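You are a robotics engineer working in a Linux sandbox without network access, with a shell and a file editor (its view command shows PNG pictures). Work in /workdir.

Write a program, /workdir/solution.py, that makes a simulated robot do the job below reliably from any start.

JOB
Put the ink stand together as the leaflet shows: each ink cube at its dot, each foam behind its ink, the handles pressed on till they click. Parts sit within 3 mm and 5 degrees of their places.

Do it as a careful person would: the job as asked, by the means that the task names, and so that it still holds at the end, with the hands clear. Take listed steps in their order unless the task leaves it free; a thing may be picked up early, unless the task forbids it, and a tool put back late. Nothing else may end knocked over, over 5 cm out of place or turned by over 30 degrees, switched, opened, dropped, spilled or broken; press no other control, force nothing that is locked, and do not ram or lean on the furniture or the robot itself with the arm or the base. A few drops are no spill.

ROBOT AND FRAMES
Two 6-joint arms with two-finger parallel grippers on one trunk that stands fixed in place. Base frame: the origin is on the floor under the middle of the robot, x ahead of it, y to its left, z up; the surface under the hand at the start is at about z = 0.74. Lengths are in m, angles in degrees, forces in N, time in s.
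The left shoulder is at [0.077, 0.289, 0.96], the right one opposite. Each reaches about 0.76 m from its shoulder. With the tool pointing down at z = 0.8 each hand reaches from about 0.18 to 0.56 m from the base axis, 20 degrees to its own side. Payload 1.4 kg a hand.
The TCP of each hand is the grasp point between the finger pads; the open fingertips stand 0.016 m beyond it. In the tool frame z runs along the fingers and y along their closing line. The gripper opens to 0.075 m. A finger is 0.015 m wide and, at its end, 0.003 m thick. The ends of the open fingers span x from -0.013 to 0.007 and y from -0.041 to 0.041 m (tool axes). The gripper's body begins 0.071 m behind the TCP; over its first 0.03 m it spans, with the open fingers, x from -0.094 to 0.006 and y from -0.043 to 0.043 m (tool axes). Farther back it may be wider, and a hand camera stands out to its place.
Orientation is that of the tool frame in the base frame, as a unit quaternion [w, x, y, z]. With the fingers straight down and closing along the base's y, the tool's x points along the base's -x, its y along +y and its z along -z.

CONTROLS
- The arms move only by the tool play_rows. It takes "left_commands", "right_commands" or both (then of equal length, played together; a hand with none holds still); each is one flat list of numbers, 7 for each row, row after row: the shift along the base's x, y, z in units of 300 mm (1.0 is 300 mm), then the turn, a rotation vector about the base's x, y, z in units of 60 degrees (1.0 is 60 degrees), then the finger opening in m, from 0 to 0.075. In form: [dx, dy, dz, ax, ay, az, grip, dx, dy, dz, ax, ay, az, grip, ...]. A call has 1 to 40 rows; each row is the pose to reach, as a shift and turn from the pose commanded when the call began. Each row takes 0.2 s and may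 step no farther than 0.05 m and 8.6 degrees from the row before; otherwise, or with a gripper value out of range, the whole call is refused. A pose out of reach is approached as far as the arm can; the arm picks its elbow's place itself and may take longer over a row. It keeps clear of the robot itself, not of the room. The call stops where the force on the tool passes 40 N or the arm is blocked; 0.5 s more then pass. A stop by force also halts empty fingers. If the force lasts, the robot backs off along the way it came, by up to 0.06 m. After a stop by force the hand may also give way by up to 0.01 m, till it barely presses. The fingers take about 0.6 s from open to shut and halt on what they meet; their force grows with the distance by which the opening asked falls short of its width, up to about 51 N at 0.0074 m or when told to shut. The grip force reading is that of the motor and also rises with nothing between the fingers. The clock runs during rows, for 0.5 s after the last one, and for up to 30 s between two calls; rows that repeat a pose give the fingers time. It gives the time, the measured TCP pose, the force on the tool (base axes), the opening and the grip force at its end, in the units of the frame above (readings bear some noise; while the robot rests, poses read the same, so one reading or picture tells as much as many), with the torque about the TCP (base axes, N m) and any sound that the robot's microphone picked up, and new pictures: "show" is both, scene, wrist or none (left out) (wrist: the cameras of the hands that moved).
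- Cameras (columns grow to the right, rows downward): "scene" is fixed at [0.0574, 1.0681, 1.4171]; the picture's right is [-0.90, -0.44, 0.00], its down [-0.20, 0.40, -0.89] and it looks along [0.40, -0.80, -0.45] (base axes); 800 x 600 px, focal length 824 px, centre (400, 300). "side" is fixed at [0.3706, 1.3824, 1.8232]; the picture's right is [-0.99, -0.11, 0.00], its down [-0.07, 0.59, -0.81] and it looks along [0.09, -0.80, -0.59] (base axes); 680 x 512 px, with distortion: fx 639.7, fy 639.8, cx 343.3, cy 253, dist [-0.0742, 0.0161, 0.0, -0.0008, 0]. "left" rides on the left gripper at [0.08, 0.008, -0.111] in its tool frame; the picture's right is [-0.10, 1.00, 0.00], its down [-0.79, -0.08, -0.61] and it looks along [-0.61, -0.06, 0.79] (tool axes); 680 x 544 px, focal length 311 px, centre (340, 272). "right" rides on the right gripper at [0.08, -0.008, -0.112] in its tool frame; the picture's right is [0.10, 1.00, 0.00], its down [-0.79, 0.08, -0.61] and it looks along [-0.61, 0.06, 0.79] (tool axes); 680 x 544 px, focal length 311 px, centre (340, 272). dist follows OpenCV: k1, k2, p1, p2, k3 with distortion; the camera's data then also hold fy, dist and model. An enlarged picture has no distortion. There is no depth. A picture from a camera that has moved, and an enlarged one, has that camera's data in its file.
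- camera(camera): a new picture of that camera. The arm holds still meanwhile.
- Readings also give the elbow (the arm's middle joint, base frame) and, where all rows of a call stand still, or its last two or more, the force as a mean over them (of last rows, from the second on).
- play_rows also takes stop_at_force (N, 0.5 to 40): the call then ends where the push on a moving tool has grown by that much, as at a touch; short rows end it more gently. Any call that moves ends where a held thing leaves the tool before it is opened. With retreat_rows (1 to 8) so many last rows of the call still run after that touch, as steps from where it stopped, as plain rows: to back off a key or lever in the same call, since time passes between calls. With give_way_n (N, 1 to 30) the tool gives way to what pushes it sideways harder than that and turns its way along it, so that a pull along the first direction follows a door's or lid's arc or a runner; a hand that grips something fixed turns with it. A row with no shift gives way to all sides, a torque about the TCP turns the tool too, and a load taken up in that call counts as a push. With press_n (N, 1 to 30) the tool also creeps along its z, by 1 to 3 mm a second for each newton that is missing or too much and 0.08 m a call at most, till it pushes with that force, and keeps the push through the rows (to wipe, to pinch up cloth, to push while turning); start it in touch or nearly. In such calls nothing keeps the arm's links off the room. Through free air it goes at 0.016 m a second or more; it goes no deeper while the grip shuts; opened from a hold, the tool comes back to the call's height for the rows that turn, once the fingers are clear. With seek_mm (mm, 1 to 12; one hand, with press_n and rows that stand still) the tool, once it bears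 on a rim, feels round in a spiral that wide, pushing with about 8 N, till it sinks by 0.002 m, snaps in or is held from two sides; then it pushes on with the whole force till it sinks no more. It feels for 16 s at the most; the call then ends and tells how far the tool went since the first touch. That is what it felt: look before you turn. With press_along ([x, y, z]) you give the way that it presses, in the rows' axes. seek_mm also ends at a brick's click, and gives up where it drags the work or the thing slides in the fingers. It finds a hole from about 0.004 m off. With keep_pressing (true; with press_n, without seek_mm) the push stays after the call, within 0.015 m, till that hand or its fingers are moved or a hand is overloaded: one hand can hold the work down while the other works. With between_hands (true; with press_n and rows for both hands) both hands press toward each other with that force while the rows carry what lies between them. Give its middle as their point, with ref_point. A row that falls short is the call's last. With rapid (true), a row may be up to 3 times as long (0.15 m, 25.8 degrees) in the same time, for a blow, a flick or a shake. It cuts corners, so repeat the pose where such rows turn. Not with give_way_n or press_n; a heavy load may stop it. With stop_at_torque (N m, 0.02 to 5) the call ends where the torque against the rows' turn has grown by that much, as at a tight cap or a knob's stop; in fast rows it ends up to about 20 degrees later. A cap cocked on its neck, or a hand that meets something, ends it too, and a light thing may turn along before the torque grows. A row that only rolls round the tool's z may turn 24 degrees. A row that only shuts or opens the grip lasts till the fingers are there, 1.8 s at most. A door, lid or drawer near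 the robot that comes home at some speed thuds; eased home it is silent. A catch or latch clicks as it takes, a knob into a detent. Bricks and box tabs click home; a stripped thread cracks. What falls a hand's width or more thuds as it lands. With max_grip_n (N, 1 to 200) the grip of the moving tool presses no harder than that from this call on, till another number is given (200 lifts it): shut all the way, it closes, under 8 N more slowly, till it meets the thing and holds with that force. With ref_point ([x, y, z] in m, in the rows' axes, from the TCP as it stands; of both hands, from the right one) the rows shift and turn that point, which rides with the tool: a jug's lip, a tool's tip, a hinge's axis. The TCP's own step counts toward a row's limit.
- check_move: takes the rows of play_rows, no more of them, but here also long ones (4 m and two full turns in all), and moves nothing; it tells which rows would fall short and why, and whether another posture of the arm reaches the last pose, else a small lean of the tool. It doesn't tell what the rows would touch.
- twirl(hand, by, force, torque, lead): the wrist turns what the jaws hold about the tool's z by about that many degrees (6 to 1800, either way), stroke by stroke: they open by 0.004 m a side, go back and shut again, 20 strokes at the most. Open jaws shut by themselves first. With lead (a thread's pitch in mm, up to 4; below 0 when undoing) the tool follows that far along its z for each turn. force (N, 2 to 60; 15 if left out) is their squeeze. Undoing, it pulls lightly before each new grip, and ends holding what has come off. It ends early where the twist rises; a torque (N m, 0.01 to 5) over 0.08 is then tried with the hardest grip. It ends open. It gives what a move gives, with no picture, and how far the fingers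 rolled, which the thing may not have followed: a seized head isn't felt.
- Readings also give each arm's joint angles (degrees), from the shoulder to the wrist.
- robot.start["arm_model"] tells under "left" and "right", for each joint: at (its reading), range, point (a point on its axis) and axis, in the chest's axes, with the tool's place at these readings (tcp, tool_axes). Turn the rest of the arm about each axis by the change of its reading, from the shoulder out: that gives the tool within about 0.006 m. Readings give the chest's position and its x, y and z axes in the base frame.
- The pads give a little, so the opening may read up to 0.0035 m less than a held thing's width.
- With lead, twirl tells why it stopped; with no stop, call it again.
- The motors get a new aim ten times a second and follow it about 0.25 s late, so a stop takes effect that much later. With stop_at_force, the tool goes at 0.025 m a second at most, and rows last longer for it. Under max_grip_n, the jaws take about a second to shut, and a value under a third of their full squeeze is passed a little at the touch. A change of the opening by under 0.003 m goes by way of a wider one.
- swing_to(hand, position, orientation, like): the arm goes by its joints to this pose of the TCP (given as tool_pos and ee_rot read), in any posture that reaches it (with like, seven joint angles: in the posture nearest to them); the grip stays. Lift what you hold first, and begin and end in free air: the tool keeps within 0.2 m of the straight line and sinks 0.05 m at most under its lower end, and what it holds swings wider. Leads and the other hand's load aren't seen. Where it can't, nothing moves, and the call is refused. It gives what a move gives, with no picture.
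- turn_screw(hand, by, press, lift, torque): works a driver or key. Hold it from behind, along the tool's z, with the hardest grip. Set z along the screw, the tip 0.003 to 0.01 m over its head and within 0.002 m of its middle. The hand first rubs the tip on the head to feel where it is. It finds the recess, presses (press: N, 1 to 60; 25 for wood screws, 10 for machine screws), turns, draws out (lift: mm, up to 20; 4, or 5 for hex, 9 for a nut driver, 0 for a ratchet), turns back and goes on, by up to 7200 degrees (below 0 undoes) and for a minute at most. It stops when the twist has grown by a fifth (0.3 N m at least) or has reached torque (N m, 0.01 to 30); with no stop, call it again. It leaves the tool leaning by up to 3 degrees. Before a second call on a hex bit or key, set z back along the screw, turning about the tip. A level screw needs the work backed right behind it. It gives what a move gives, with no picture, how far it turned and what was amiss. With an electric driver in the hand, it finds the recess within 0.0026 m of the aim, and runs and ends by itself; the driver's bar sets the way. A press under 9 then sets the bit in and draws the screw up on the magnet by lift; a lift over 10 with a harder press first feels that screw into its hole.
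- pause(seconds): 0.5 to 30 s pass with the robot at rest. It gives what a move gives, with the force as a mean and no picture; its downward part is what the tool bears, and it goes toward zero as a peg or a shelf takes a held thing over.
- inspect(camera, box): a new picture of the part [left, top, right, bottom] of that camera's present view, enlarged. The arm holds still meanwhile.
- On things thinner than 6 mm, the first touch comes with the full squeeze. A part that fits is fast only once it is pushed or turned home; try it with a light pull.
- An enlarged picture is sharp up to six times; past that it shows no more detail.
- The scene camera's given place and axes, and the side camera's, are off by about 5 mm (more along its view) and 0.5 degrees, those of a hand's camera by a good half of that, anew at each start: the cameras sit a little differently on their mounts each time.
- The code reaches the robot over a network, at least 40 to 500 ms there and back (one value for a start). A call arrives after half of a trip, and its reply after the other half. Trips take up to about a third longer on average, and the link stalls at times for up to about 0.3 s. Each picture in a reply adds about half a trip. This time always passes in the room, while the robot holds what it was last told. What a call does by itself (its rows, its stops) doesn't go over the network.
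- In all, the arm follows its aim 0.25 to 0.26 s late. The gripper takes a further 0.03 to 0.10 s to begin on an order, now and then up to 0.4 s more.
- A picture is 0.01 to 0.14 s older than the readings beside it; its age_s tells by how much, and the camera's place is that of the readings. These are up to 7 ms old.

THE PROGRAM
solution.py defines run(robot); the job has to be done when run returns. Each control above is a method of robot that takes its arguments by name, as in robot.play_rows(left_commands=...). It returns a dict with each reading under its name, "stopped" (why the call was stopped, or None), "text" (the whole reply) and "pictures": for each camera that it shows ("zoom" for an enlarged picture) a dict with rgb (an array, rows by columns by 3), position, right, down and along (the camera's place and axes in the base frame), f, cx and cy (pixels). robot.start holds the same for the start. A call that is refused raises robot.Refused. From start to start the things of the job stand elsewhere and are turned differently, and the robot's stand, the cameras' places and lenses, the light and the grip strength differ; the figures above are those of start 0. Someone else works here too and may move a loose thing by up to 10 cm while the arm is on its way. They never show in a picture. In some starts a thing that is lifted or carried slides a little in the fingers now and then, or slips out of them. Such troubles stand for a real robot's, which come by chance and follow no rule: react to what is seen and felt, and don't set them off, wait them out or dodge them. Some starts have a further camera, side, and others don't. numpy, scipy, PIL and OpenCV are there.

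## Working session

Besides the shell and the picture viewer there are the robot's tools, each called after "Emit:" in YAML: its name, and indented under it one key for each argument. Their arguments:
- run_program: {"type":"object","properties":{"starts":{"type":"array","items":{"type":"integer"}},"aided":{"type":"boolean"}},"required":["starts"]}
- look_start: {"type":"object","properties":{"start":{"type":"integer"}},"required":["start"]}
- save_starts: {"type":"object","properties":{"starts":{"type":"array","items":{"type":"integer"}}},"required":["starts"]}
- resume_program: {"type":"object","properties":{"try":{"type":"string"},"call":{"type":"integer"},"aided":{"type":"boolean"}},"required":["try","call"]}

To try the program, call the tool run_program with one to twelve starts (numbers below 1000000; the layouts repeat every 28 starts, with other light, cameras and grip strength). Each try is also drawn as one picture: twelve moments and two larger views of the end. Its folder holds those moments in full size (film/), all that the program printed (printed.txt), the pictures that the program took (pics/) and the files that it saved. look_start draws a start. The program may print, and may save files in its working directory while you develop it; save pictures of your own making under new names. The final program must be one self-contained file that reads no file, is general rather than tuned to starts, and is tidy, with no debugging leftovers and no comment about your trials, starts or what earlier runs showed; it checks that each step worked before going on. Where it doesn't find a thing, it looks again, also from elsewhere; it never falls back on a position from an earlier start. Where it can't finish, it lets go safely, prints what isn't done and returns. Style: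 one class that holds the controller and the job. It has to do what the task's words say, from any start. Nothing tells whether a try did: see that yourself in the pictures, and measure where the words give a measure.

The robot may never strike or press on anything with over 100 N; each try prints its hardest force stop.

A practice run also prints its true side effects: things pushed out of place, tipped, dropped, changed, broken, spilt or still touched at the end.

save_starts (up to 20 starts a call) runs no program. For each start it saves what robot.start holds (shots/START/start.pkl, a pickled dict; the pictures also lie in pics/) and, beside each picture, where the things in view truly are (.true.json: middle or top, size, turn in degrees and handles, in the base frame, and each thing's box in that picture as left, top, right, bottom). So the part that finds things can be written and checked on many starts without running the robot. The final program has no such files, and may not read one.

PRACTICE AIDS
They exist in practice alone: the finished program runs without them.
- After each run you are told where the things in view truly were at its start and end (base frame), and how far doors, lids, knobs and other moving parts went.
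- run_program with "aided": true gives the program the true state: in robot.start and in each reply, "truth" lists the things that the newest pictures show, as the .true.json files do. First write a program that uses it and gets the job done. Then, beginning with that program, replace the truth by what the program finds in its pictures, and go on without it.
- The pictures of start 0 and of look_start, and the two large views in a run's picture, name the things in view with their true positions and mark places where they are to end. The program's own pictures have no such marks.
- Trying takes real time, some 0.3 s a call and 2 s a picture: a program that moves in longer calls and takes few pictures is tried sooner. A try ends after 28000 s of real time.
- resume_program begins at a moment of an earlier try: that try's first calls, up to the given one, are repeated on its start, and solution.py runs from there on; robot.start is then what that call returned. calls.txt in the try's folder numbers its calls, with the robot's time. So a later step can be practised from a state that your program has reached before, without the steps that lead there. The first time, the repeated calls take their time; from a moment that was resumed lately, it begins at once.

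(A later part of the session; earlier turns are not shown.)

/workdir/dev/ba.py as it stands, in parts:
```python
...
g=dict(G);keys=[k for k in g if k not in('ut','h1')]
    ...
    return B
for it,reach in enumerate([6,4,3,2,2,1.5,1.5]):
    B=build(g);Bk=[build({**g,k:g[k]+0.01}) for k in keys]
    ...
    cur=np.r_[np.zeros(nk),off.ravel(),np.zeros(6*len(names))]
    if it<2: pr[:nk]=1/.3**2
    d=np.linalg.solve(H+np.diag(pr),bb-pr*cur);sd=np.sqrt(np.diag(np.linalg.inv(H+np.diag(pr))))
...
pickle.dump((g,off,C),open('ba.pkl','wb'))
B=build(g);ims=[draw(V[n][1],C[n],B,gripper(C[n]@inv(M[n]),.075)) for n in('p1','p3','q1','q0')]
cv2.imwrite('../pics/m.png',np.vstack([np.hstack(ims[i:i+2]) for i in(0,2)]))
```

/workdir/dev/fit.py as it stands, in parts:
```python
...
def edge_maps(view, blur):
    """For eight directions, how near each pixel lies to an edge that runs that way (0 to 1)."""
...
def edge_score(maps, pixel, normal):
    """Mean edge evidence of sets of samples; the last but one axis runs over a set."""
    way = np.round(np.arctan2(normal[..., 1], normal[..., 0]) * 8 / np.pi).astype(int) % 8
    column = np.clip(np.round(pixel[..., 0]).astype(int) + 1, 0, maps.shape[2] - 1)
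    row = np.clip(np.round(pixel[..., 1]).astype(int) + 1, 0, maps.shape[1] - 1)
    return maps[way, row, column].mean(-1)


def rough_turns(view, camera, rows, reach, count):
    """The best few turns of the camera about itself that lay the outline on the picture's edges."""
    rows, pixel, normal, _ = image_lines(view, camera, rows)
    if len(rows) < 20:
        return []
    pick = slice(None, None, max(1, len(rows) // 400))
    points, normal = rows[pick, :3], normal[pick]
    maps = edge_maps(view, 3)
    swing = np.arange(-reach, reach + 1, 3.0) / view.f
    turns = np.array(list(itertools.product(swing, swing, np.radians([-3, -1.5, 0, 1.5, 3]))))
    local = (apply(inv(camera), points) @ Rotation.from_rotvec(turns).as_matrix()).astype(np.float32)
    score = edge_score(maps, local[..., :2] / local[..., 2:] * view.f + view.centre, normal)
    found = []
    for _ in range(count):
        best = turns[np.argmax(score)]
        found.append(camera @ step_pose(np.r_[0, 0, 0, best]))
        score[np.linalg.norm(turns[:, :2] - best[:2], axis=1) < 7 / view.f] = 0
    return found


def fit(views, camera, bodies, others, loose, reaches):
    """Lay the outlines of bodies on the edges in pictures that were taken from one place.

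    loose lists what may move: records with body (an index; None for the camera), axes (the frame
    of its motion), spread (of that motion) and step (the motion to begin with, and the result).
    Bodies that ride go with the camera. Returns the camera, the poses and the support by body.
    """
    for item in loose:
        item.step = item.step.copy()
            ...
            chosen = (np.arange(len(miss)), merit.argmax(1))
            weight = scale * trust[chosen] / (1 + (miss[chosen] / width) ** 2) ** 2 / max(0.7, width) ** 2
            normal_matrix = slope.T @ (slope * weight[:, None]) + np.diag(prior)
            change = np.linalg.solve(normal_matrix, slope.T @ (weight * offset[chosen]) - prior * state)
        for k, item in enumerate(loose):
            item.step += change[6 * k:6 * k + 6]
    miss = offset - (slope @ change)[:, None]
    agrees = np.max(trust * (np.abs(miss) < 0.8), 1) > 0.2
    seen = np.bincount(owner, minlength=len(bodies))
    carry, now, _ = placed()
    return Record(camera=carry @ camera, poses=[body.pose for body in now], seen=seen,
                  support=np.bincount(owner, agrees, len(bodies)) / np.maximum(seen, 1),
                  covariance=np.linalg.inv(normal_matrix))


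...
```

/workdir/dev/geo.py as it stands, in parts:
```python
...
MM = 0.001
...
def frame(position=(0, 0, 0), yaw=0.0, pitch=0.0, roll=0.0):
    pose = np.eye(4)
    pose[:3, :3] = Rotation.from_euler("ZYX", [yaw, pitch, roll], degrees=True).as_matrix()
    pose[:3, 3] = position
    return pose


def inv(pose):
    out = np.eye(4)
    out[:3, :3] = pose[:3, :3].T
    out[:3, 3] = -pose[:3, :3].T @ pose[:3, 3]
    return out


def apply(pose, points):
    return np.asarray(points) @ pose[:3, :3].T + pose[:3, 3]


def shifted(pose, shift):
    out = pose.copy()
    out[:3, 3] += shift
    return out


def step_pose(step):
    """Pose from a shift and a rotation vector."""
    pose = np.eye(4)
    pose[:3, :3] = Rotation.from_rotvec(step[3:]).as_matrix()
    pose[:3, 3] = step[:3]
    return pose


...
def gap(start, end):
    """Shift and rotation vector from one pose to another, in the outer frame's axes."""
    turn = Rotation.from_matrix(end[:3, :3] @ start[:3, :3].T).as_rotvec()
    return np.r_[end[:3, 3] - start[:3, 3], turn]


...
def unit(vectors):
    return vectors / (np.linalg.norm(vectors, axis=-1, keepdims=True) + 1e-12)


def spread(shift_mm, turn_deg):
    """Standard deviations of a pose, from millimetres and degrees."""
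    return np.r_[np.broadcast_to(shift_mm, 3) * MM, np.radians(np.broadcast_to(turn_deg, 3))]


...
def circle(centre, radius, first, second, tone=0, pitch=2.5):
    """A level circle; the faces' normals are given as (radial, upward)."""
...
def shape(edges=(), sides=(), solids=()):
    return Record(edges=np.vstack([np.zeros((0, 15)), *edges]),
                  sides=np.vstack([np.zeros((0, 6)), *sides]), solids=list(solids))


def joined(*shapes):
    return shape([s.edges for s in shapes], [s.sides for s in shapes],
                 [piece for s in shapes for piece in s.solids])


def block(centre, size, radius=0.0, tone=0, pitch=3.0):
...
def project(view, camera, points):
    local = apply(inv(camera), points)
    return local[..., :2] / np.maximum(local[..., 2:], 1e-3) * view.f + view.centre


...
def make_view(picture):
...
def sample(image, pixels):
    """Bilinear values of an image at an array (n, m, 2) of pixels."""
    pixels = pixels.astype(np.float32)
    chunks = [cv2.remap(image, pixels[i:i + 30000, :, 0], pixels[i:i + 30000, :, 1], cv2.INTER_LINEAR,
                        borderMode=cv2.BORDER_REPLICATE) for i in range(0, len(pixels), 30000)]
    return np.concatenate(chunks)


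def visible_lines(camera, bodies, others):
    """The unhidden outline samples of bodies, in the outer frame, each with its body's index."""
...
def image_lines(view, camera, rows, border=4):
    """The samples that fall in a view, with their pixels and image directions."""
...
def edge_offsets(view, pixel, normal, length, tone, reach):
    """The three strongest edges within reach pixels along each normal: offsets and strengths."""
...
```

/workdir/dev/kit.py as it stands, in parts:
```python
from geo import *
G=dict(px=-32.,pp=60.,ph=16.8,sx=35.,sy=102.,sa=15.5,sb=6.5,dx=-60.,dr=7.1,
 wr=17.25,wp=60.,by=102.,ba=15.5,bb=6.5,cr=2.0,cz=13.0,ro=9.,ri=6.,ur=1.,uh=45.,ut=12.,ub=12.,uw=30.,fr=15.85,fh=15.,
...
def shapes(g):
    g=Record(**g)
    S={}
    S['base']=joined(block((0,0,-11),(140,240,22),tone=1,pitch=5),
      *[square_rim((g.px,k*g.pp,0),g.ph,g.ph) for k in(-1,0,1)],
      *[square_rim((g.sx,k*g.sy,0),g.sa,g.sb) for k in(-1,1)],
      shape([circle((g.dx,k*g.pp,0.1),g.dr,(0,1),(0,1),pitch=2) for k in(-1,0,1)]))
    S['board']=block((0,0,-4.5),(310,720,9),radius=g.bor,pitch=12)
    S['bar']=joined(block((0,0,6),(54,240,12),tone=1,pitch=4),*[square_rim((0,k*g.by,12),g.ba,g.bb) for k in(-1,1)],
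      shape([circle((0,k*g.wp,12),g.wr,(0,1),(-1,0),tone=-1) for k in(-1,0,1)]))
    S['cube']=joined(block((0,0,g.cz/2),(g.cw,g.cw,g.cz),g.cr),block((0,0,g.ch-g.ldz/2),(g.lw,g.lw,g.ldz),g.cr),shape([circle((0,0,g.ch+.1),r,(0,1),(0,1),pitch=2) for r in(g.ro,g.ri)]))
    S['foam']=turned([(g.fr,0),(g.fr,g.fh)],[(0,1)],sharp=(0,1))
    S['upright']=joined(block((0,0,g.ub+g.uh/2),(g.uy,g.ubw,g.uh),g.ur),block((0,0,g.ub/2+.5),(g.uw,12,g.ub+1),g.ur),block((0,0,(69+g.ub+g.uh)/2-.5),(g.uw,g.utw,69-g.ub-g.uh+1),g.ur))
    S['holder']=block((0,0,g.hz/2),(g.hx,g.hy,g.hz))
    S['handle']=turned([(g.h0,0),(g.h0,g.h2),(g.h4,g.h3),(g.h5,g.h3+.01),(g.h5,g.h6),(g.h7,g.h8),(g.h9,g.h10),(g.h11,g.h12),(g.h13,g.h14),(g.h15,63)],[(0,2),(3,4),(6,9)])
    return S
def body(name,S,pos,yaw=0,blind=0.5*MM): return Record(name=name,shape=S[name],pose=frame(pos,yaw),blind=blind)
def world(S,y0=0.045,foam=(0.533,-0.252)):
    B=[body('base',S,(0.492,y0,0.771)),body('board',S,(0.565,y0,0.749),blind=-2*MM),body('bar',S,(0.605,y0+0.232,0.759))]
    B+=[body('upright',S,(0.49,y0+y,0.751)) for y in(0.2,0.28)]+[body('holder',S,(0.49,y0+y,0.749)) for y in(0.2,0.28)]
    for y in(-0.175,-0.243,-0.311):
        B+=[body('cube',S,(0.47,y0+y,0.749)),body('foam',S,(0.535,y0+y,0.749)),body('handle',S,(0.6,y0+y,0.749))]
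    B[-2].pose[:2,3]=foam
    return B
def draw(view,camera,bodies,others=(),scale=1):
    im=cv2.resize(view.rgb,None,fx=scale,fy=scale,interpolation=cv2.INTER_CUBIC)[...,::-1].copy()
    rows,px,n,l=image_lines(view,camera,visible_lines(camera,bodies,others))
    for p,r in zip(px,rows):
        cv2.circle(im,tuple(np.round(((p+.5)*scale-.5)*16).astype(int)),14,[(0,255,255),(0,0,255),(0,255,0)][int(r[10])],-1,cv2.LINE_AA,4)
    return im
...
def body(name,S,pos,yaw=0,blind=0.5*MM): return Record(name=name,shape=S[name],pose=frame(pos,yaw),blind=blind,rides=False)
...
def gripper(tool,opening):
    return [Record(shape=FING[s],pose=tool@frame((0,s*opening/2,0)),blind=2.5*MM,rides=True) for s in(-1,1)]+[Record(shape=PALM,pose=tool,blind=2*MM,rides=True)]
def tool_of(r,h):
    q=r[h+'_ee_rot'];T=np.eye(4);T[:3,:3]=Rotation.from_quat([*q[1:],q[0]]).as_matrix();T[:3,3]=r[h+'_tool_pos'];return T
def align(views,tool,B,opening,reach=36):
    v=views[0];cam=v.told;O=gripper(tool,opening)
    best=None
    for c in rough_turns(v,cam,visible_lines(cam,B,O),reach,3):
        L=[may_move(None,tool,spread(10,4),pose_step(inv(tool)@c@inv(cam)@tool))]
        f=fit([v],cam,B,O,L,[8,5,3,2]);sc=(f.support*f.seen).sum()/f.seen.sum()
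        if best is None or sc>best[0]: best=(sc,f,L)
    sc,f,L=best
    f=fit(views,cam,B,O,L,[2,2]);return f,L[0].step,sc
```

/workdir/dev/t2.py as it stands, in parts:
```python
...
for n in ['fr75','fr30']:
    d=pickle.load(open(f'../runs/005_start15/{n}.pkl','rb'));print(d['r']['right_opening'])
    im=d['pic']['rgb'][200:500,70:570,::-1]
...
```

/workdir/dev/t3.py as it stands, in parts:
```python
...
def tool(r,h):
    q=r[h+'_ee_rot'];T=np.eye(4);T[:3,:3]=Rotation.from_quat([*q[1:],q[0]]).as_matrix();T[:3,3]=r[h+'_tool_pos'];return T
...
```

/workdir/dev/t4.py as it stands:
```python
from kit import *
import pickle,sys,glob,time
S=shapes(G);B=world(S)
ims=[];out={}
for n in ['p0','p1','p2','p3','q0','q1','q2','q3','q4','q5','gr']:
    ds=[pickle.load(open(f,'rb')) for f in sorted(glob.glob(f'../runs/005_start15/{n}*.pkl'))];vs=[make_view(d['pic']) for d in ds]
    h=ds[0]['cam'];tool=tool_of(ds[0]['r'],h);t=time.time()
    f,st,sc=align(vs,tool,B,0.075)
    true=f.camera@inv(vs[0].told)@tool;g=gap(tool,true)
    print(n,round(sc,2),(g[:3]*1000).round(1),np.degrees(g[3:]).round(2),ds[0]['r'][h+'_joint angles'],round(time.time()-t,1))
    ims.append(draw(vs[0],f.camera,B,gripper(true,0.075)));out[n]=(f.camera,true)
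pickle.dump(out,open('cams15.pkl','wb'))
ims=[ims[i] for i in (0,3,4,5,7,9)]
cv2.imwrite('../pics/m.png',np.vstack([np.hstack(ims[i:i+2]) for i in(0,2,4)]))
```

```bash
cd /workdir/dev; python3 - <<'E'
s=open('fit.py').read()
a=s.index('def rough_turns');b=s.index('def fit(')
s=s[:a]+'''def thinned(length, count):
    """Indices of about count samples that lie evenly along the outline in the picture."""
    run = np.cumsum(np.minimum(length, 12))
    return np.unique(np.searchsorted(run, np.linspace(0, run[-1], count, endpoint=False)))


def rough_cameras(view, camera, rows, swing_deg, count):
    """The best few camera poses near this one that lay the outline on the picture's edges."""
    rows, _, normal, length = image_lines(view, camera, rows)
    if len(rows) < 20:
        return []
    pick = thinned(length, 220)
    local, normal = apply(inv(camera), rows[pick, :3]), normal[pick]
    maps = edge_maps(view, 5)
    swing = np.radians(np.arange(-swing_deg, swing_deg + 0.1, 0.8))
    turns = np.array(list(itertools.product(swing, swing, np.radians([-2.4, 0, 2.4]))))
    matrices = Rotation.from_rotvec(turns).as_matrix().astype(np.float32)
    found = []
    for shift in itertools.product(np.array([-8, 0, 8]) * MM, repeat=3):
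        seen = (local - shift).astype(np.float32) @ matrices
        score = edge_score(maps, seen[..., :2] / seen[..., 2:] * view.f + view.centre, normal)
        found.append((score.max(), camera @ step_pose(np.r_[shift, turns[score.argmax()]])))
    return [pose for _, pose in sorted(found, key=lambda item: -item[0])[:count]]


'''+s[b:]
s=s.replace("""    seen = np.bincount(owner, minlength=len(bodies))""","""    seen = np.bincount(owner, scale, len(bodies))""").replace("np.bincount(owner, agrees, len(bodies)) / np.maximum(seen, 1)","np.bincount(owner, agrees * scale, len(bodies)) / np.maximum(seen, 1e-6)")
open('fit.py','w').write(s)
s=open('kit.py').read()
s=s.replace("rough_turns(v,cam,visible_lines(cam,B,O),reach,3)","rough_cameras(v,cam,visible_lines(cam,B,O),7,4)")
s=s.replace("ph=16.8,","ph=16.8,").replace("h6=15.7","h6=16.").replace("h12=38.","h12=37.2").replace("h14=57.","h14=56.5").replace("h15=7.,","h15=7.4,")
s+='''
def world_from(S,truth):
    B=[]
    for t in truth:
        n=[k for k in('base','board','bar','upright','cube','foam','handle') if k in t['name']]
        if not n: continue
        n=n[0];x,y,_=t['centre'];z=dict(base=.771,board=.749,bar=.759,upright=.751).get(n,.749)
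        B.append(body(n,S,(x,y,z),t['yaw']+90,blind=-2*MM if n=='board' else .5*MM))
        if n=='upright': B.append(body('holder',S,(x,y,.749)))
    return B
'''
open('kit.py','w').write(s)
E
cat > t6.py <<'E'
from kit import *
import pickle,sys,time
S=shapes(G)
for run in sys.argv[1:]:
    D,truth,AM=pickle.load(open(f'../runs/{run}/D.pkl','rb'));B=world_from(S,truth);out=[];ims=[]
    for i,d in enumerate(D):
        v=make_view(d['pic']);h=d['cam'];tool=tool_of(d['r'],h);t=time.time()
        f,st,sc=align([v],tool,B,0.075)
        true=f.camera@inv(v.told)@tool;g=gap(tool,true)
        print(i,h[0],round(sc,2),(g[:3]*1000).round(1),np.degrees(g[3:]).round(2),round(time.time()-t,1),end=' | ' if i%2==0 else '\n')
        out.append((h,d['r'][h+'_joint angles'],tool,true,sc));ims.append(draw(v,f.camera,B,gripper(true,.075)))
    print()
    pickle.dump((out,AM),open(f'err_{run}.pkl','wb'))
E
python3 t6.py 006_start2 006_start7
```

```text
0 r 0.82 [-3.4 -1.6  4.1] [-1.48 -1.05  0.93] 0.8 | 1 r 0.82 [-2.9 -2.1  3.6] [-1.42 -1.07  1.08] 0.7
2 r 0.84 [-5.7 -0.3  4.5] [-1.36 -0.57  0.76] 0.8 | 3 r 0.79 [-1.  -4.5  3.8] [-1.74 -1.23  0.38] 0.8
4 r 0.67 [-5.6 -2.1  4.1] [-1.55 -0.86  0.12] 0.8 | 5 r 0.79 [-3.2 -2.1  3.8] [-1.71 -0.8   0.34] 0.8
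6 r 0.9 [-6.1 -0.8  3.8] [-1.55 -0.44 -0.08] 0.7 | 7 r 0.81 [-2.8 -2.6  2.1] [-1.51 -1.38  0.67] 0.8
8 r 0.77 [-3.2 -3.7  2. ] [-1.56 -1.27  0.29] 0.9 | 9 r 0.77 [-3.3 -2.9  1.6] [-1.61 -1.42  0.46] 0.8
10 r 0.79 [-3.6 -2.6  1.5] [-1.61 -1.43  0.5 ] 0.9 | 11 r 0.77 [-3.7 -2.4  1.7] [-1.62 -1.42  0.53] 0.8
12 r 0.78 [-3.5 -2.9  1.6] [-1.61 -1.42  0.45] 0.7 | 13 r 0.77 [-3.3 -3.   1.4] [-1.64 -1.38  0.48] 0.8
14 r 0.83 [-3.2 -3.1  0.5] [-1.72 -1.44  0.25] 0.8 | 15 r 0.85 [-2.1 -3.5  0.1] [-1.89 -1.38 -0.14] 0.7
16 r 0.84 [-2.3 -2.8  1.3] [-1.76 -1.23  0.23] 0.8 | 17 r 0.89 [-4.5 -0.9  2.8] [-1.59 -1.08  0.62] 0.8
18 r 0.77 [-2.1 -2.6  0.9] [-1.46 -1.66  0.78] 0.7 | 19 r 0.7 [ 1.6 -2.5  3.1] [-1.72 -1.71  0.65] 0.7
20 l 0.87 [0.9 2.6 3.9] [-1.98 -1.99 -0.44] 0.7 | 21 l 0.83 [1.6 2.6 2.9] [-1.9  -2.12 -0.47] 0.7
22 l 0.86 [0.  3.5 6.1] [-1.61 -1.86 -0.89] 0.8 | 23 l 0.89 [-2.   3.7  8.7] [-1.08 -1.79 -1.29] 0.7
24 l 0.88 [-0.1  3.2  5.4] [-1.82 -1.31 -0.84] 0.7 | 25 l 0.9 [-2.   1.5  4.7] [-1.68 -0.7  -1.18] 0.7
26 l 0.84 [-2.1  2.2  3.1] [-1.41 -0.19 -1.24] 0.7 | 27 l 0.88 [-1.6  0.3  2.1] [-2.09 -0.21 -0.49] 0.7
28 l 0.79 [ 1.7 -0.9  3.5] [-1.88 -1.28 -0.74] 0.7 | 29 l 0.88 [ 2.7 -2.6  7.3] [-1.63 -1.94 -0.86] 0.7
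30 l 0.83 [ 3.7 -1.5  7.2] [-1.78 -2.27 -0.58] 0.6 | 31 l 0.84 [ 3.8 -1.5  7. ] [-1.62 -2.6  -0.74] 0.7
32 l 0.85 [ 3.9 -0.9  7.8] [-1.4  -2.59 -0.83] 0.7 | 33 l 0.86 [ 4.8 -1.3  6.5] [-1.51 -2.89 -0.5 ] 0.7
34 l 0.85 [6.4 3.4 6. ] [-0.92 -3.77  0.14] 0.8 | 35 l 0.85 [7.5 3.1 5.5] [-0.73 -4.05  0.22] 0.8
36 l 0.85 [4.6 5.3 7. ] [-0.86 -3.26 -0.25] 0.7 | 
0 r 0.8 [-0.9  4.7  4.2] [-1.52 -4.19 -0.8 ] 0.8 | 1 r 0.79 [-0.8  4.8  3. ] [-1.79 -4.21 -0.55] 0.7
2 r 0.84 [-0.8  2.9  6.6] [-1.87 -3.82 -0.99] 0.7 | 3 r 0.75 [-2.   4.9  7.6] [-0.79 -3.98 -1.57] 0.8
4 r 0.85 [-4.8  5.  12.2] [-0.04 -3.9  -1.79] 0.7 | 5 r 0.87 [-2.9  5.7  8.6] [-1.09 -3.71 -1.58] 0.7
6 r 0.88 [-6.   5.2 12.4] [-0.46 -3.54 -1.99] 0.6 | 7 r 0.85 [-2.7  9.   5.5] [ 0.03 -4.45 -1.12] 0.8
8 r 0.82 [-4.1  8.3  8.9] [ 0.69 -4.24 -1.49] 0.7 | 9 r 0.81 [-5.4  9.7  8.4] [ 0.97 -4.24 -1.34] 0.7
10 r 0.82 [-5.4  9.7  8.3] [ 0.97 -4.24 -1.34] 0.7 | 11 r 0.82 [-6.2 10.9  8.3] [ 0.98 -4.24 -1.25] 0.7
12 r 0.83 [-5.4 10.1  8.6] [ 0.96 -4.24 -1.34] 0.7 | 13 r 0.81 [-5.3 10.2  8.3] [ 0.93 -4.24 -1.3 ] 0.7
14 r 0.85 [-7.2  9.7  8.9] [ 1.5  -4.04 -1.49] 0.7 | 15 r 0.86 [-8.3  8.1 10.4] [ 0.84 -3.2  -2.02] 0.6
16 r 0.86 [-5.9  8.4  9.5] [ 0.4  -3.63 -1.78] 0.7 | 17 r 0.9 [-4.   9.3  8.1] [-0.02 -4.16 -1.31] 0.7
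18 r 0.84 [-2.7  9.8  3.6] [ 0.35 -4.6  -0.92] 0.7 | 19 r 0.72 [-3.1  7.5  6.6] [-0.2  -3.97 -1.25] 0.8
20 l 0.82 [-2.7  2.5  2.4] [ 0.25  1.26 -3.73] 0.8 | 21 l 0.83 [-2.2  0.3  3.1] [-0.14  1.22 -3.94] 0.8
22 l 0.83 [-3.6  2.4 -0.3] [ 1.23  1.45 -3.55] 0.8 | 23 l 0.85 [-3.6  2.3 -3.8] [ 2.49  1.48 -2.96] 0.7
24 l 0.87 [-2.8  4.4 -0.1] [ 1.72  1.54 -3.58] 0.8 | 25 l 0.92 [-2.4  5.1 -2.2] [ 2.76  1.47 -3.5 ] 0.8
26 l 0.41 [ 1.   7.3 -9.1] [ 2.37  1.6  -3.15] 0.8 | 27 l 0.54 [0.1 7.3 1.5] [ 1.92  1.57 -3.71] 0.7
28 l 0.81 [0.9 5.1 1.4] [ 1.15  0.8  -3.96] 0.7 | 29 l 0.89 [ 3.8  2.8 -1. ] [ 1.25 -0.34 -3.52] 0.7
30 l 0.85 [ 4.3  2.2 -1. ] [ 0.49 -0.91 -3.17] 0.6 | 31 l 0.83 [ 2.6  0.2 -0. ] [ 0.41  0.6  -3.73] 0.7
32 l 0.81 [ 2.7 -0.2 -0.2] [ 0.64  0.36 -3.74] 0.7 | 33 l 0.86 [ 3.1 -0.6  0.3] [-0.11  0.19 -3.69] 0.7
34 l 0.87 [ 5.5 -1.6  0.5] [-0.85 -0.92 -3.35] 0.7 | 35 l 0.83 [ 6.4 -2.6  0.2] [-0.86 -1.53 -3.12] 0.8
36 l 0.88 [ 1.6  0.5 -0.4] [-0.06 -0.31 -3.28] 0.8 | 
```

```bash
cd /workdir/dev; cat > t7.py <<'E'
from kit import *
import pickle,sys
def chain(m,q):
    T=frame((0,0,.96));ax=[]
    for i in range(7):
        if i==2: continue
        a=unit(np.array(m['axis'][i]));p=np.array(m['point'][i])
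        ax.append((T[:3,:3]@a,apply(T,p)))
        T=T@frame(p)@step_pose(np.r_[0,0,0,a*np.radians(q[i]-m['at'][i])])@frame(-p)
    return ax
def feats(m,q,tool,kind):
    ax=chain(m,q);tcp=tool[:3,3];R=tool[:3,:3]
    J=np.array([np.r_[np.cross(a,tcp-p),a] for a,p in ax]).T
    K=np.zeros((6,6));K[:3,:3]=R;K[3:,3:]=R
    F=[J*np.radians(2),K*spread(3,.3)]
    if 'T' in kind: F.append(K*spread(6,2.5))
    if 'B' in kind: F.append(np.array([np.r_[e,0,0,0]*.006 for e in np.eye(3)]+[np.r_[np.cross(e,tcp-ax[0][1]),e]*np.radians(1) for e in np.eye(3)]).T)
    if 'G' in kind:
        # gravity torque approx: lever of tcp and wrist
        lev=np.array([J[2,i] for i in range(6)]);F.append(J*lev*np.radians(2))
    if 'L' in kind: F.append(J*np.radians(np.delete(np.array(q),2)-np.array([20,45,70,45,90,0]))*0.01)
    return np.hstack(F)
for kind in('','T','B','TB','TG','TBG','TL','TBGL'):
  o=[]
  for run in('006_start2','006_start7'):
    out,AM=pickle.load(open(f'err_{run}.pkl','rb'))
    for h in('left','right'):
        Dd=[(feats(AM[h],q,t,kind),gap(t,tr)) for hh,q,t,tr,sc in out if hh==h and sc>.65]
        w=1/spread(.6,.12);E=[]
        for i in range(len(Dd)):
            A=np.vstack([a*w[:,None] for j,(a,e) in enumerate(Dd) if j!=i]);b=np.concatenate([e*w for j,(a,e) in enumerate(Dd) if j!=i])
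            x=np.linalg.solve(A.T@A+np.eye(A.shape[1]),A.T@b);E.append(Dd[i][0]@x-Dd[i][1])
        E=np.array(E);o.append(f'{np.sqrt((E[:,:3]**2).sum(1).mean())*1000:.2f}mm {np.degrees(np.sqrt((E[:,3:]**2).sum(1).mean())):.2f}deg')
        if kind=='TBG': print(np.round(x,1))
  print(kind,o)
E
python3 t7.py
```

```text
 ['3.26mm 0.38deg', '2.17mm 0.42deg', '2.47mm 0.28deg', '3.03mm 0.38deg']
T ['3.27mm 0.38deg', '2.17mm 0.42deg', '2.47mm 0.28deg', '3.03mm 0.39deg']
B ['1.15mm 0.20deg', '0.90mm 0.17deg', '1.09mm 0.23deg', '1.05mm 0.18deg']
TB ['1.16mm 0.20deg', '0.91mm 0.17deg', '1.08mm 0.23deg', '1.05mm 0.18deg']
TG ['2.90mm 0.32deg', '1.80mm 0.36deg', '2.38mm 0.27deg', '2.81mm 0.32deg']
[-0.2 -0.   0.2 -1.2 -1.1 -0.2 -0.1  0.3 -0.1 -0.   0.   0.  -0.2  0.6
 -0.2 -0.1  0.2  0.1 -1.3  0.4  0.1  0.2 -1.1  0.1  0.  -0.6 -0.1 -0.8
 -0.8  0.1]
[ 0.2  0.   0.5 -0.5  0.6 -0.2  0.2 -0.2 -0.1  0.   0.  -0.   0.3 -0.4
 -0.3  0.   0.1 -0.1 -0.1  0.5  0.1 -0.1 -1.4  0.1  0.  -0.5 -0.1 -0.6
 -0.5 -0. ]
[ 0.  -0.1  0.   0.6 -0.1 -0.9  0.2  0.2 -0.1 -0.   0.   0.1  0.3  0.4
 -0.2 -0.1  0.1  0.8  1.1 -0.4 -0.1 -0.2 -0.6 -0.   0.  -0.6 -0.4 -0.9
 -0.6  0.1]
[ 0.4 -0.3  0.4 -1.9  1.2  0.3  0.   0.  -0.1  0.   0.   0.   0.1  0.1
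 -0.2  0.   0.   0.4 -1.9  0.3  0.2  0.1 -1.   0.2  0.  -0.6 -0.4 -0.3
 -0.3  0. ]
TBG ['1.04mm 0.14deg', '0.78mm 0.10deg', '0.88mm 0.17deg', '0.80mm 0.12deg']
TL ['2.06mm 0.35deg', '1.39mm 0.38deg', '1.49mm 0.39deg', '2.07mm 0.36deg']
TBGL ['1.07mm 0.15deg', '0.71mm 0.11deg', '0.95mm 0.17deg', '0.69mm 0.12deg']
```

```bash
cd /workdir/dev; python3 - <<'E'
s=open('kit.py').read()
s=s.replace("ch=22.)","ch=22.,sg=1.,st=8.,sh=8.,sl=80.,sl2=70.,ry=70.,rl=70.,rw=8.,rh=10.,rx=113.)")
s=s.replace("    S['bar']=","""    S['stops']=joined(*[block((k*(70+g.sg+g.st/2),0,g.sh/2),(g.st,g.sl,g.sh),1.) for k in(-1,1)],*[block((0,k*(120+g.sg+g.st/2),g.sh/2),(g.sl2,g.st,g.sh),1.) for k in(-1,1)],
      *[block((g.rx,232+k*g.ry,g.rh/2),(g.rl,g.rw,g.rh),1.) for k in(-1,1)])
    S['bar']=""")
s=s.replace("    for y in(-0.175,-0.243,-0.311):","    B+=[body('stops',S,(0.492,y0,0.749))]\n    for y in(-0.175,-0.243,-0.311):")
open('kit.py','w').write(s)
s=open('ba.py').read()
s=s.replace("enumerate([6,4,3,2,2,1.5,1.5])","enumerate([6,6,6,4,4,3,2,2,1.5,1.5])").replace("if it<2: pr[:nk]=1/.3**2","if it<4: pr[:nk-10]=1/.1**2")
s=s.replace("in('p1','p3','q1','q0')]","in('q2','p0','q1','q4')]")
open('ba.py','w').write(s)
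E
python3 t4.py | cut -c1-8 | tr '\n' ' '; python3 ba.py | tail -2
```

```text
p0 0.85  p1 0.85  p2 0.85  p3 0.87  q0 0.8 [ q1 0.78  q2 0.85  q3 0.84  q4 0.78  q5 0.83  gr 0.82  px=-32.14±0.04 pp=60.07±0.04 ph=16.86±0.02 sx=34.97±0.07 sy=102.20±0.04 sa=15.60±0.06 sb=6.51±0.04 dx=-59.89±0.06 dr=7.14±0.04 wr=17.24±0.04 wp=60.09±0.07 by=102.22±0.06 ba=15.63±0.06 bb=6.73±0.04 cr=2.00±0.16 cz=13.65±2.53 ro=9.08±0.03 ri=5.88±0.04 ur=0.70±0.20 uh=45.32±0.28 ub=11.87±0.28 uw=29.53±0.19 fr=15.83±0.03 fh=14.63±0.11 hx=70.22±0.09 hy=32.21±0.08 hz=14.01±0.06 bor=1.50±3.00 h0=14.97±0.04 h2=9.00±3.00 h3=11.01±0.23 h4=13.49±0.28 h5=5.59±0.07 h6=16.16±0.34 h7=6.95±0.11 h8=19.00±0.28 h9=6.08±0.11 h10=21.73±0.41 h11=10.16±0.05 h12=37.12±0.32 h13=10.20±0.05 h14=56.18±0.35 h15=7.60±0.13 ldz=8.77±0.12 utw=11.70±0.24 ubw=11.66±0.16 cw=32.11±0.11 lw=31.70±0.11 uy=50.09±0.11 ch=22.32±0.11 sg=1.93±0.10 st=8.62±0.09 sh=9.14±0.22 sl=78.98±0.27 sl2=68.47±0.71 ry=70.03±0.08 rl=69.93±2.68 rw=7.91±0.17 rh=10.51±0.33 rx=113.13±1.35
base [-0.  0. -0.] -0.0; board [0.07 0.33 0.42] -0.0; bar [ 0.22  0.48 -0.02] -0.04; upright [-0.02  0.33  0.24] 0.22; upright [0.05 0.43 0.14] -0.27; holder [0.02 0.38 0.11] 0.05; holder [0.05 0.43 0.1 ] 0.02; stops [ 0.39  0.27 -0.07] 0.07; cube [ 0.09 -0.2  -0.  ] -0.02; foam [ 0.28 -0.15  0.39] -0.0; handle [ 0.33 -0.17  0.16] 0.0; cube [-0.02 -0.3   0.12] -0.01; foam [ 0.43 -0.29  0.25] 0.0; handle [ 0.43 -0.33  0.08] 0.0; cube [-0.17 -0.26 -0.07] -0.05; foam [ 0.55 -0.66  0.18] -0.0; handle [ 0.48 -0.63  0.03] -0.0; 
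```

View /workdir/pics/m.png

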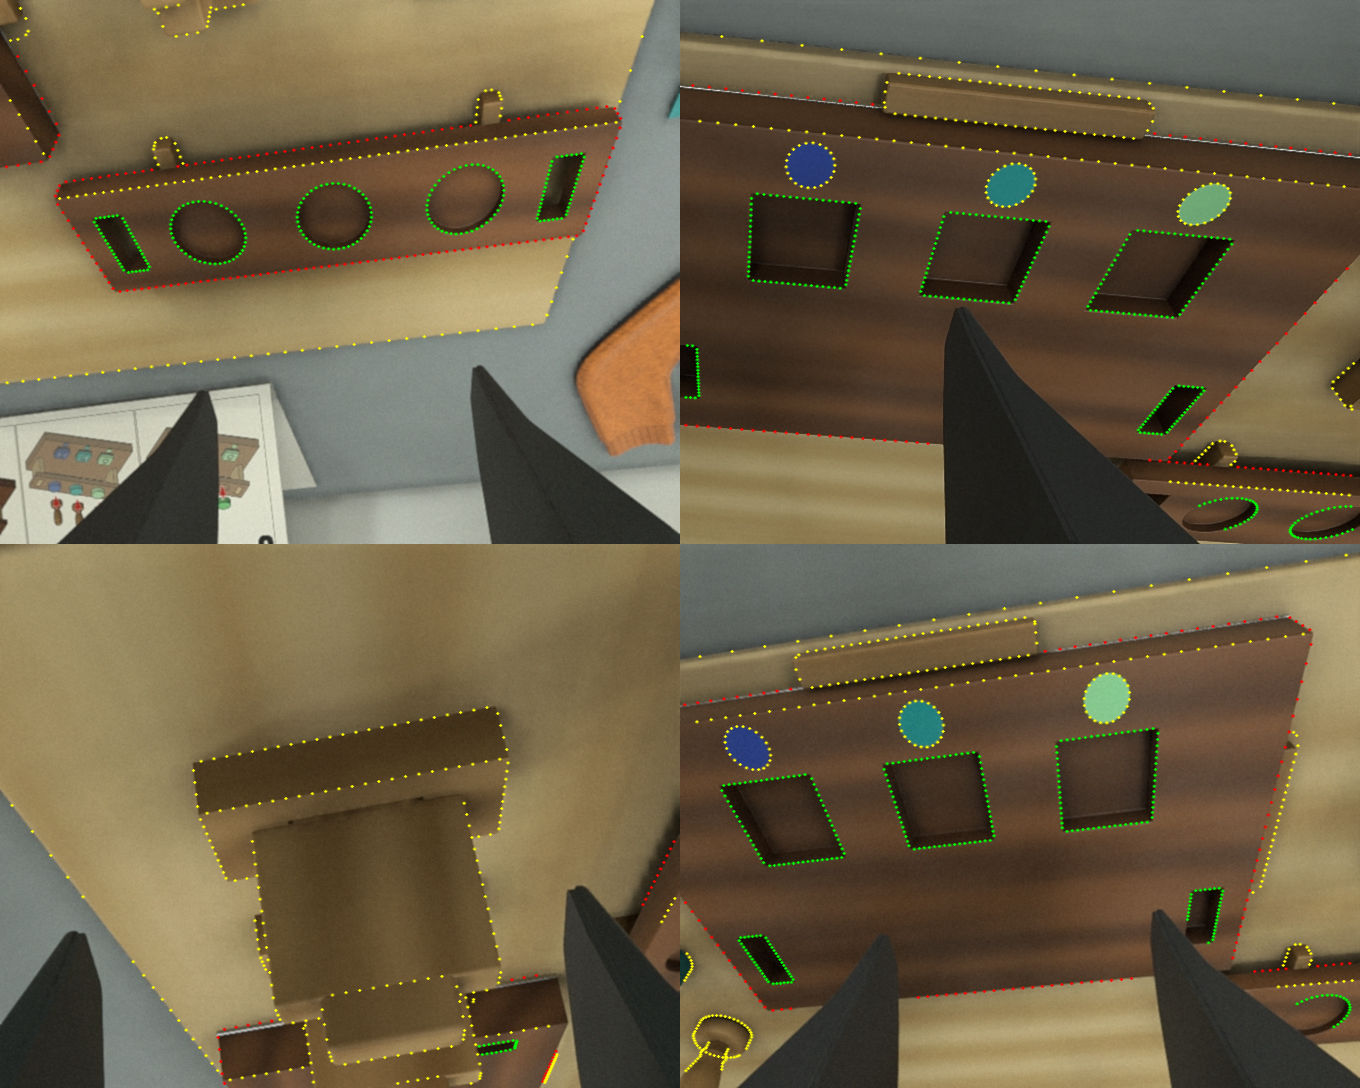

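```bash
cd /workdir/dev; cat > t8.py <<'E'
from kit import *
import pickle
data=[]
for h,ns in(('right',['fr75','fr50','fr30']),('left',['fl75','fl30'])):
    for n in ns:
      for suf in('','_z0'):
        d=pickle.load(open(f'../runs/005_start15/{n}{suf}.pkl','rb'));v=make_view(d['pic']);data.append((h,v,inv(tool_of(d['r'],h))@v.told,d['r'][h+'_opening']))
def lines(a):
    return [((6.5,a[0],13),(6.5,a[1],-5),1),((6.5,a[2],-11),(6.5,a[3],-38),1),((a[4],0,12),(a[5],0,2),-1),((a[6],0,-2),(a[7],0,-24),-1),((6.5,1.0,16),(6.5,2.2,16),0)]
def pts(a,op):
    P=[];T=[];O=[]
    for s in(-1,1):
        for p,q,o in lines(a):
            p=np.array(p)*[1,s,1]*MM+[0,s*op/2,0];q=np.array(q)*[1,s,1]*MM+[0,s*op/2,0];n=10 if o else 3
            for k in np.linspace(0,1,n): P.append(p+k*(q-p));T.append(unit(q-p));O.append(s*o*Y if o else Z)
    return np.array(P),np.array(T),np.array(O)
x=np.r_[3.3,7.,9.,20.,-7,-15,-18,-32,np.zeros(6)]
x[8:11]=[0,.5,-2.5]
def cam(h,M,x): return shifted(M,(x[8:11] if h=='right' else x[11:14])*MM)
for reach in(10,8,5,3,2,2):
    obs=[]
    for h,v,M,op in data:
        P,T,O=pts(x,op);rows=np.c_[P,T,O,np.full(len(P),.001),np.ones(len(P)),np.arange(len(P))]
        rows,px,n,l=image_lines(v,cam(h,M,x),rows);o,s=edge_offsets(v,px,n,l,rows[:,10],round(reach*np.sqrt(v.f/311)))
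        obs.append((rows[:,11].astype(int),px+n*o[:,:1],n,s[:,0]>.05))
    def f(x):
        return np.concatenate([np.sum((project(v,cam(h,M,x),pts(x,op)[0][i])-u)*n,1)*w for (h,v,M,op),(i,u,n,w) in zip(data,obs)])
    r=least_squares(f,x,loss='cauchy',f_scale=.5);x=r.x
print(x.round(2),np.median(np.abs(r.fun)))
ims=[]
for h,v,M,op in [data[i] for i in(1,5,7,9)]:
    im=v.rgb[...,::-1].copy()
    for p in project(v,cam(h,M,x),pts(x,op)[0]): cv2.circle(im,tuple(np.round(p*16).astype(int)),14,(0,255,255),-1,cv2.LINE_AA,4)
    ims.append(im[:400])
cv2.imwrite('../pics/m.png',np.vstack([np.hstack(ims[i:i+2]) for i in(0,2)]))
E
python3 t8.py
```

```text
[  3.53   6.75   7.88  19.26  -6.32 -15.22 -18.11 -31.39   0.39   0.62
  -4.31  -1.39  -0.39   2.42] 0.3020790248241151
```

View /workdir/pics/m.png

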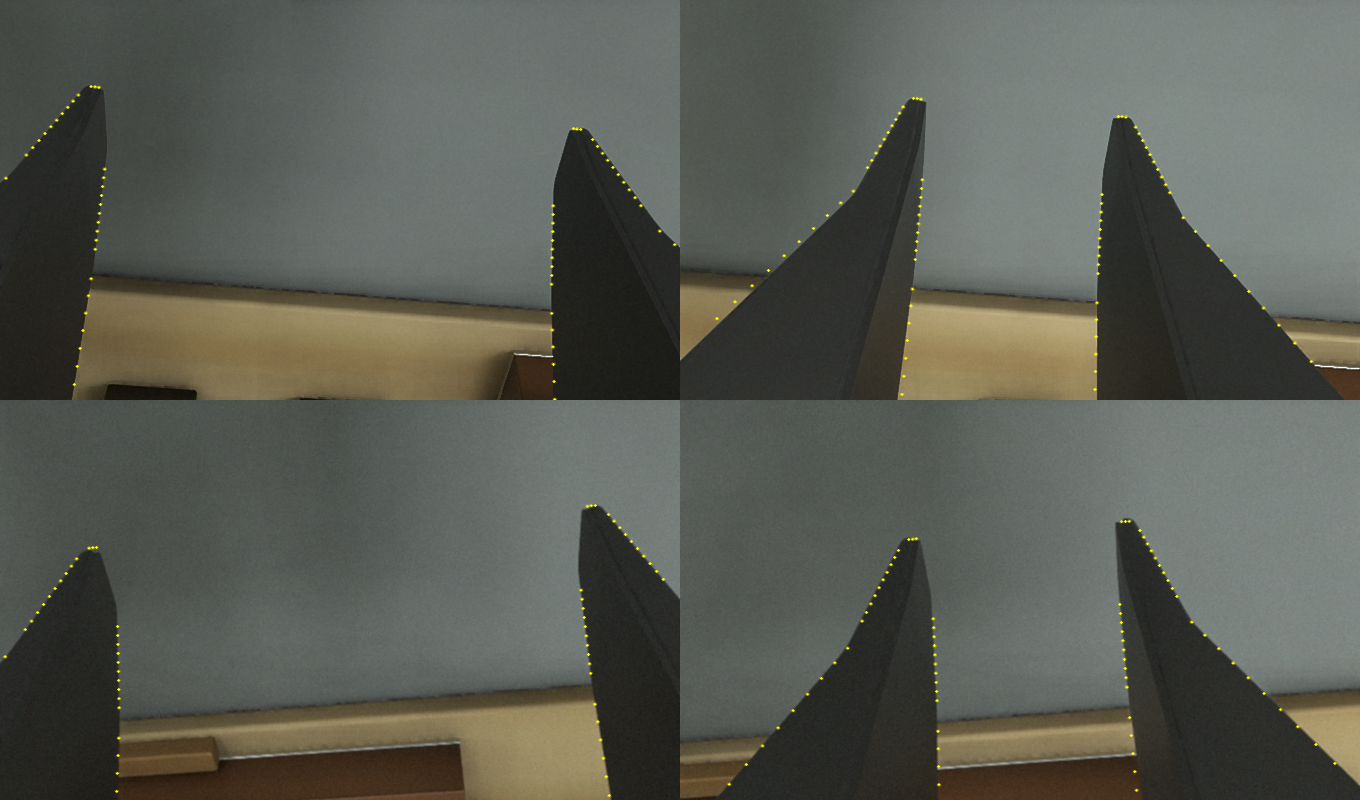

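```bash
cd /workdir/dev; cat > t9.py <<'E'
from kit import *
import pickle
g,off,C=pickle.load(open('ba.pkl','rb'))
def prof(n,f,ds):
    v=make_view(pickle.load(open(f'../runs/005_start15/{n}_z0.pkl','rb'))['pic'])
    P=np.array([f(d) for d in ds]);val=sample(v.smooth,project(v,C[n],P)).mean((1,2))
    print(n,' '.join(f'{d:.1f}:{x:.0f}' for d,x in zip(ds,val)))
prof('p0',lambda d:[(.492-.0152,.045+y,.771-d*MM) for y in np.linspace(-.008,.008,9)],np.arange(6,13,.5))
prof('q4',lambda d:[(.492-.0152,.105+y,.771-d*MM) for y in np.linspace(-.008,.008,9)],np.arange(6,13,.5))
for n in('q2','q3'):prof(n,lambda d:[(.6052+.0172*np.cos(a),.2775+.0172*np.sin(a),.771-d*MM) for a in np.linspace(-.4,.4,9)],np.arange(2,9,.5))
E
python3 t9.py
```

```text
p0 6.0:26 6.5:26 7.0:26 7.5:26 8.0:25 8.5:25 9.0:29 9.5:39 10.0:50 10.5:52 11.0:48 11.5:46 12.0:46 12.5:46
q4 6.0:35 6.5:34 7.0:34 7.5:33 8.0:33 8.5:35 9.0:39 9.5:46 10.0:52 10.5:56 11.0:57 11.5:56 12.0:53 12.5:52
q2 2.0:33 2.5:33 3.0:33 3.5:35 4.0:37 4.5:40 5.0:43 5.5:44 6.0:44 6.5:45 7.0:45 7.5:47 8.0:48 8.5:49
q3 2.0:30 2.5:30 3.0:29 3.5:30 4.0:33 4.5:36 5.0:39 5.5:39 6.0:40 6.5:40 7.0:41 7.5:43 8.0:44 8.5:46
```

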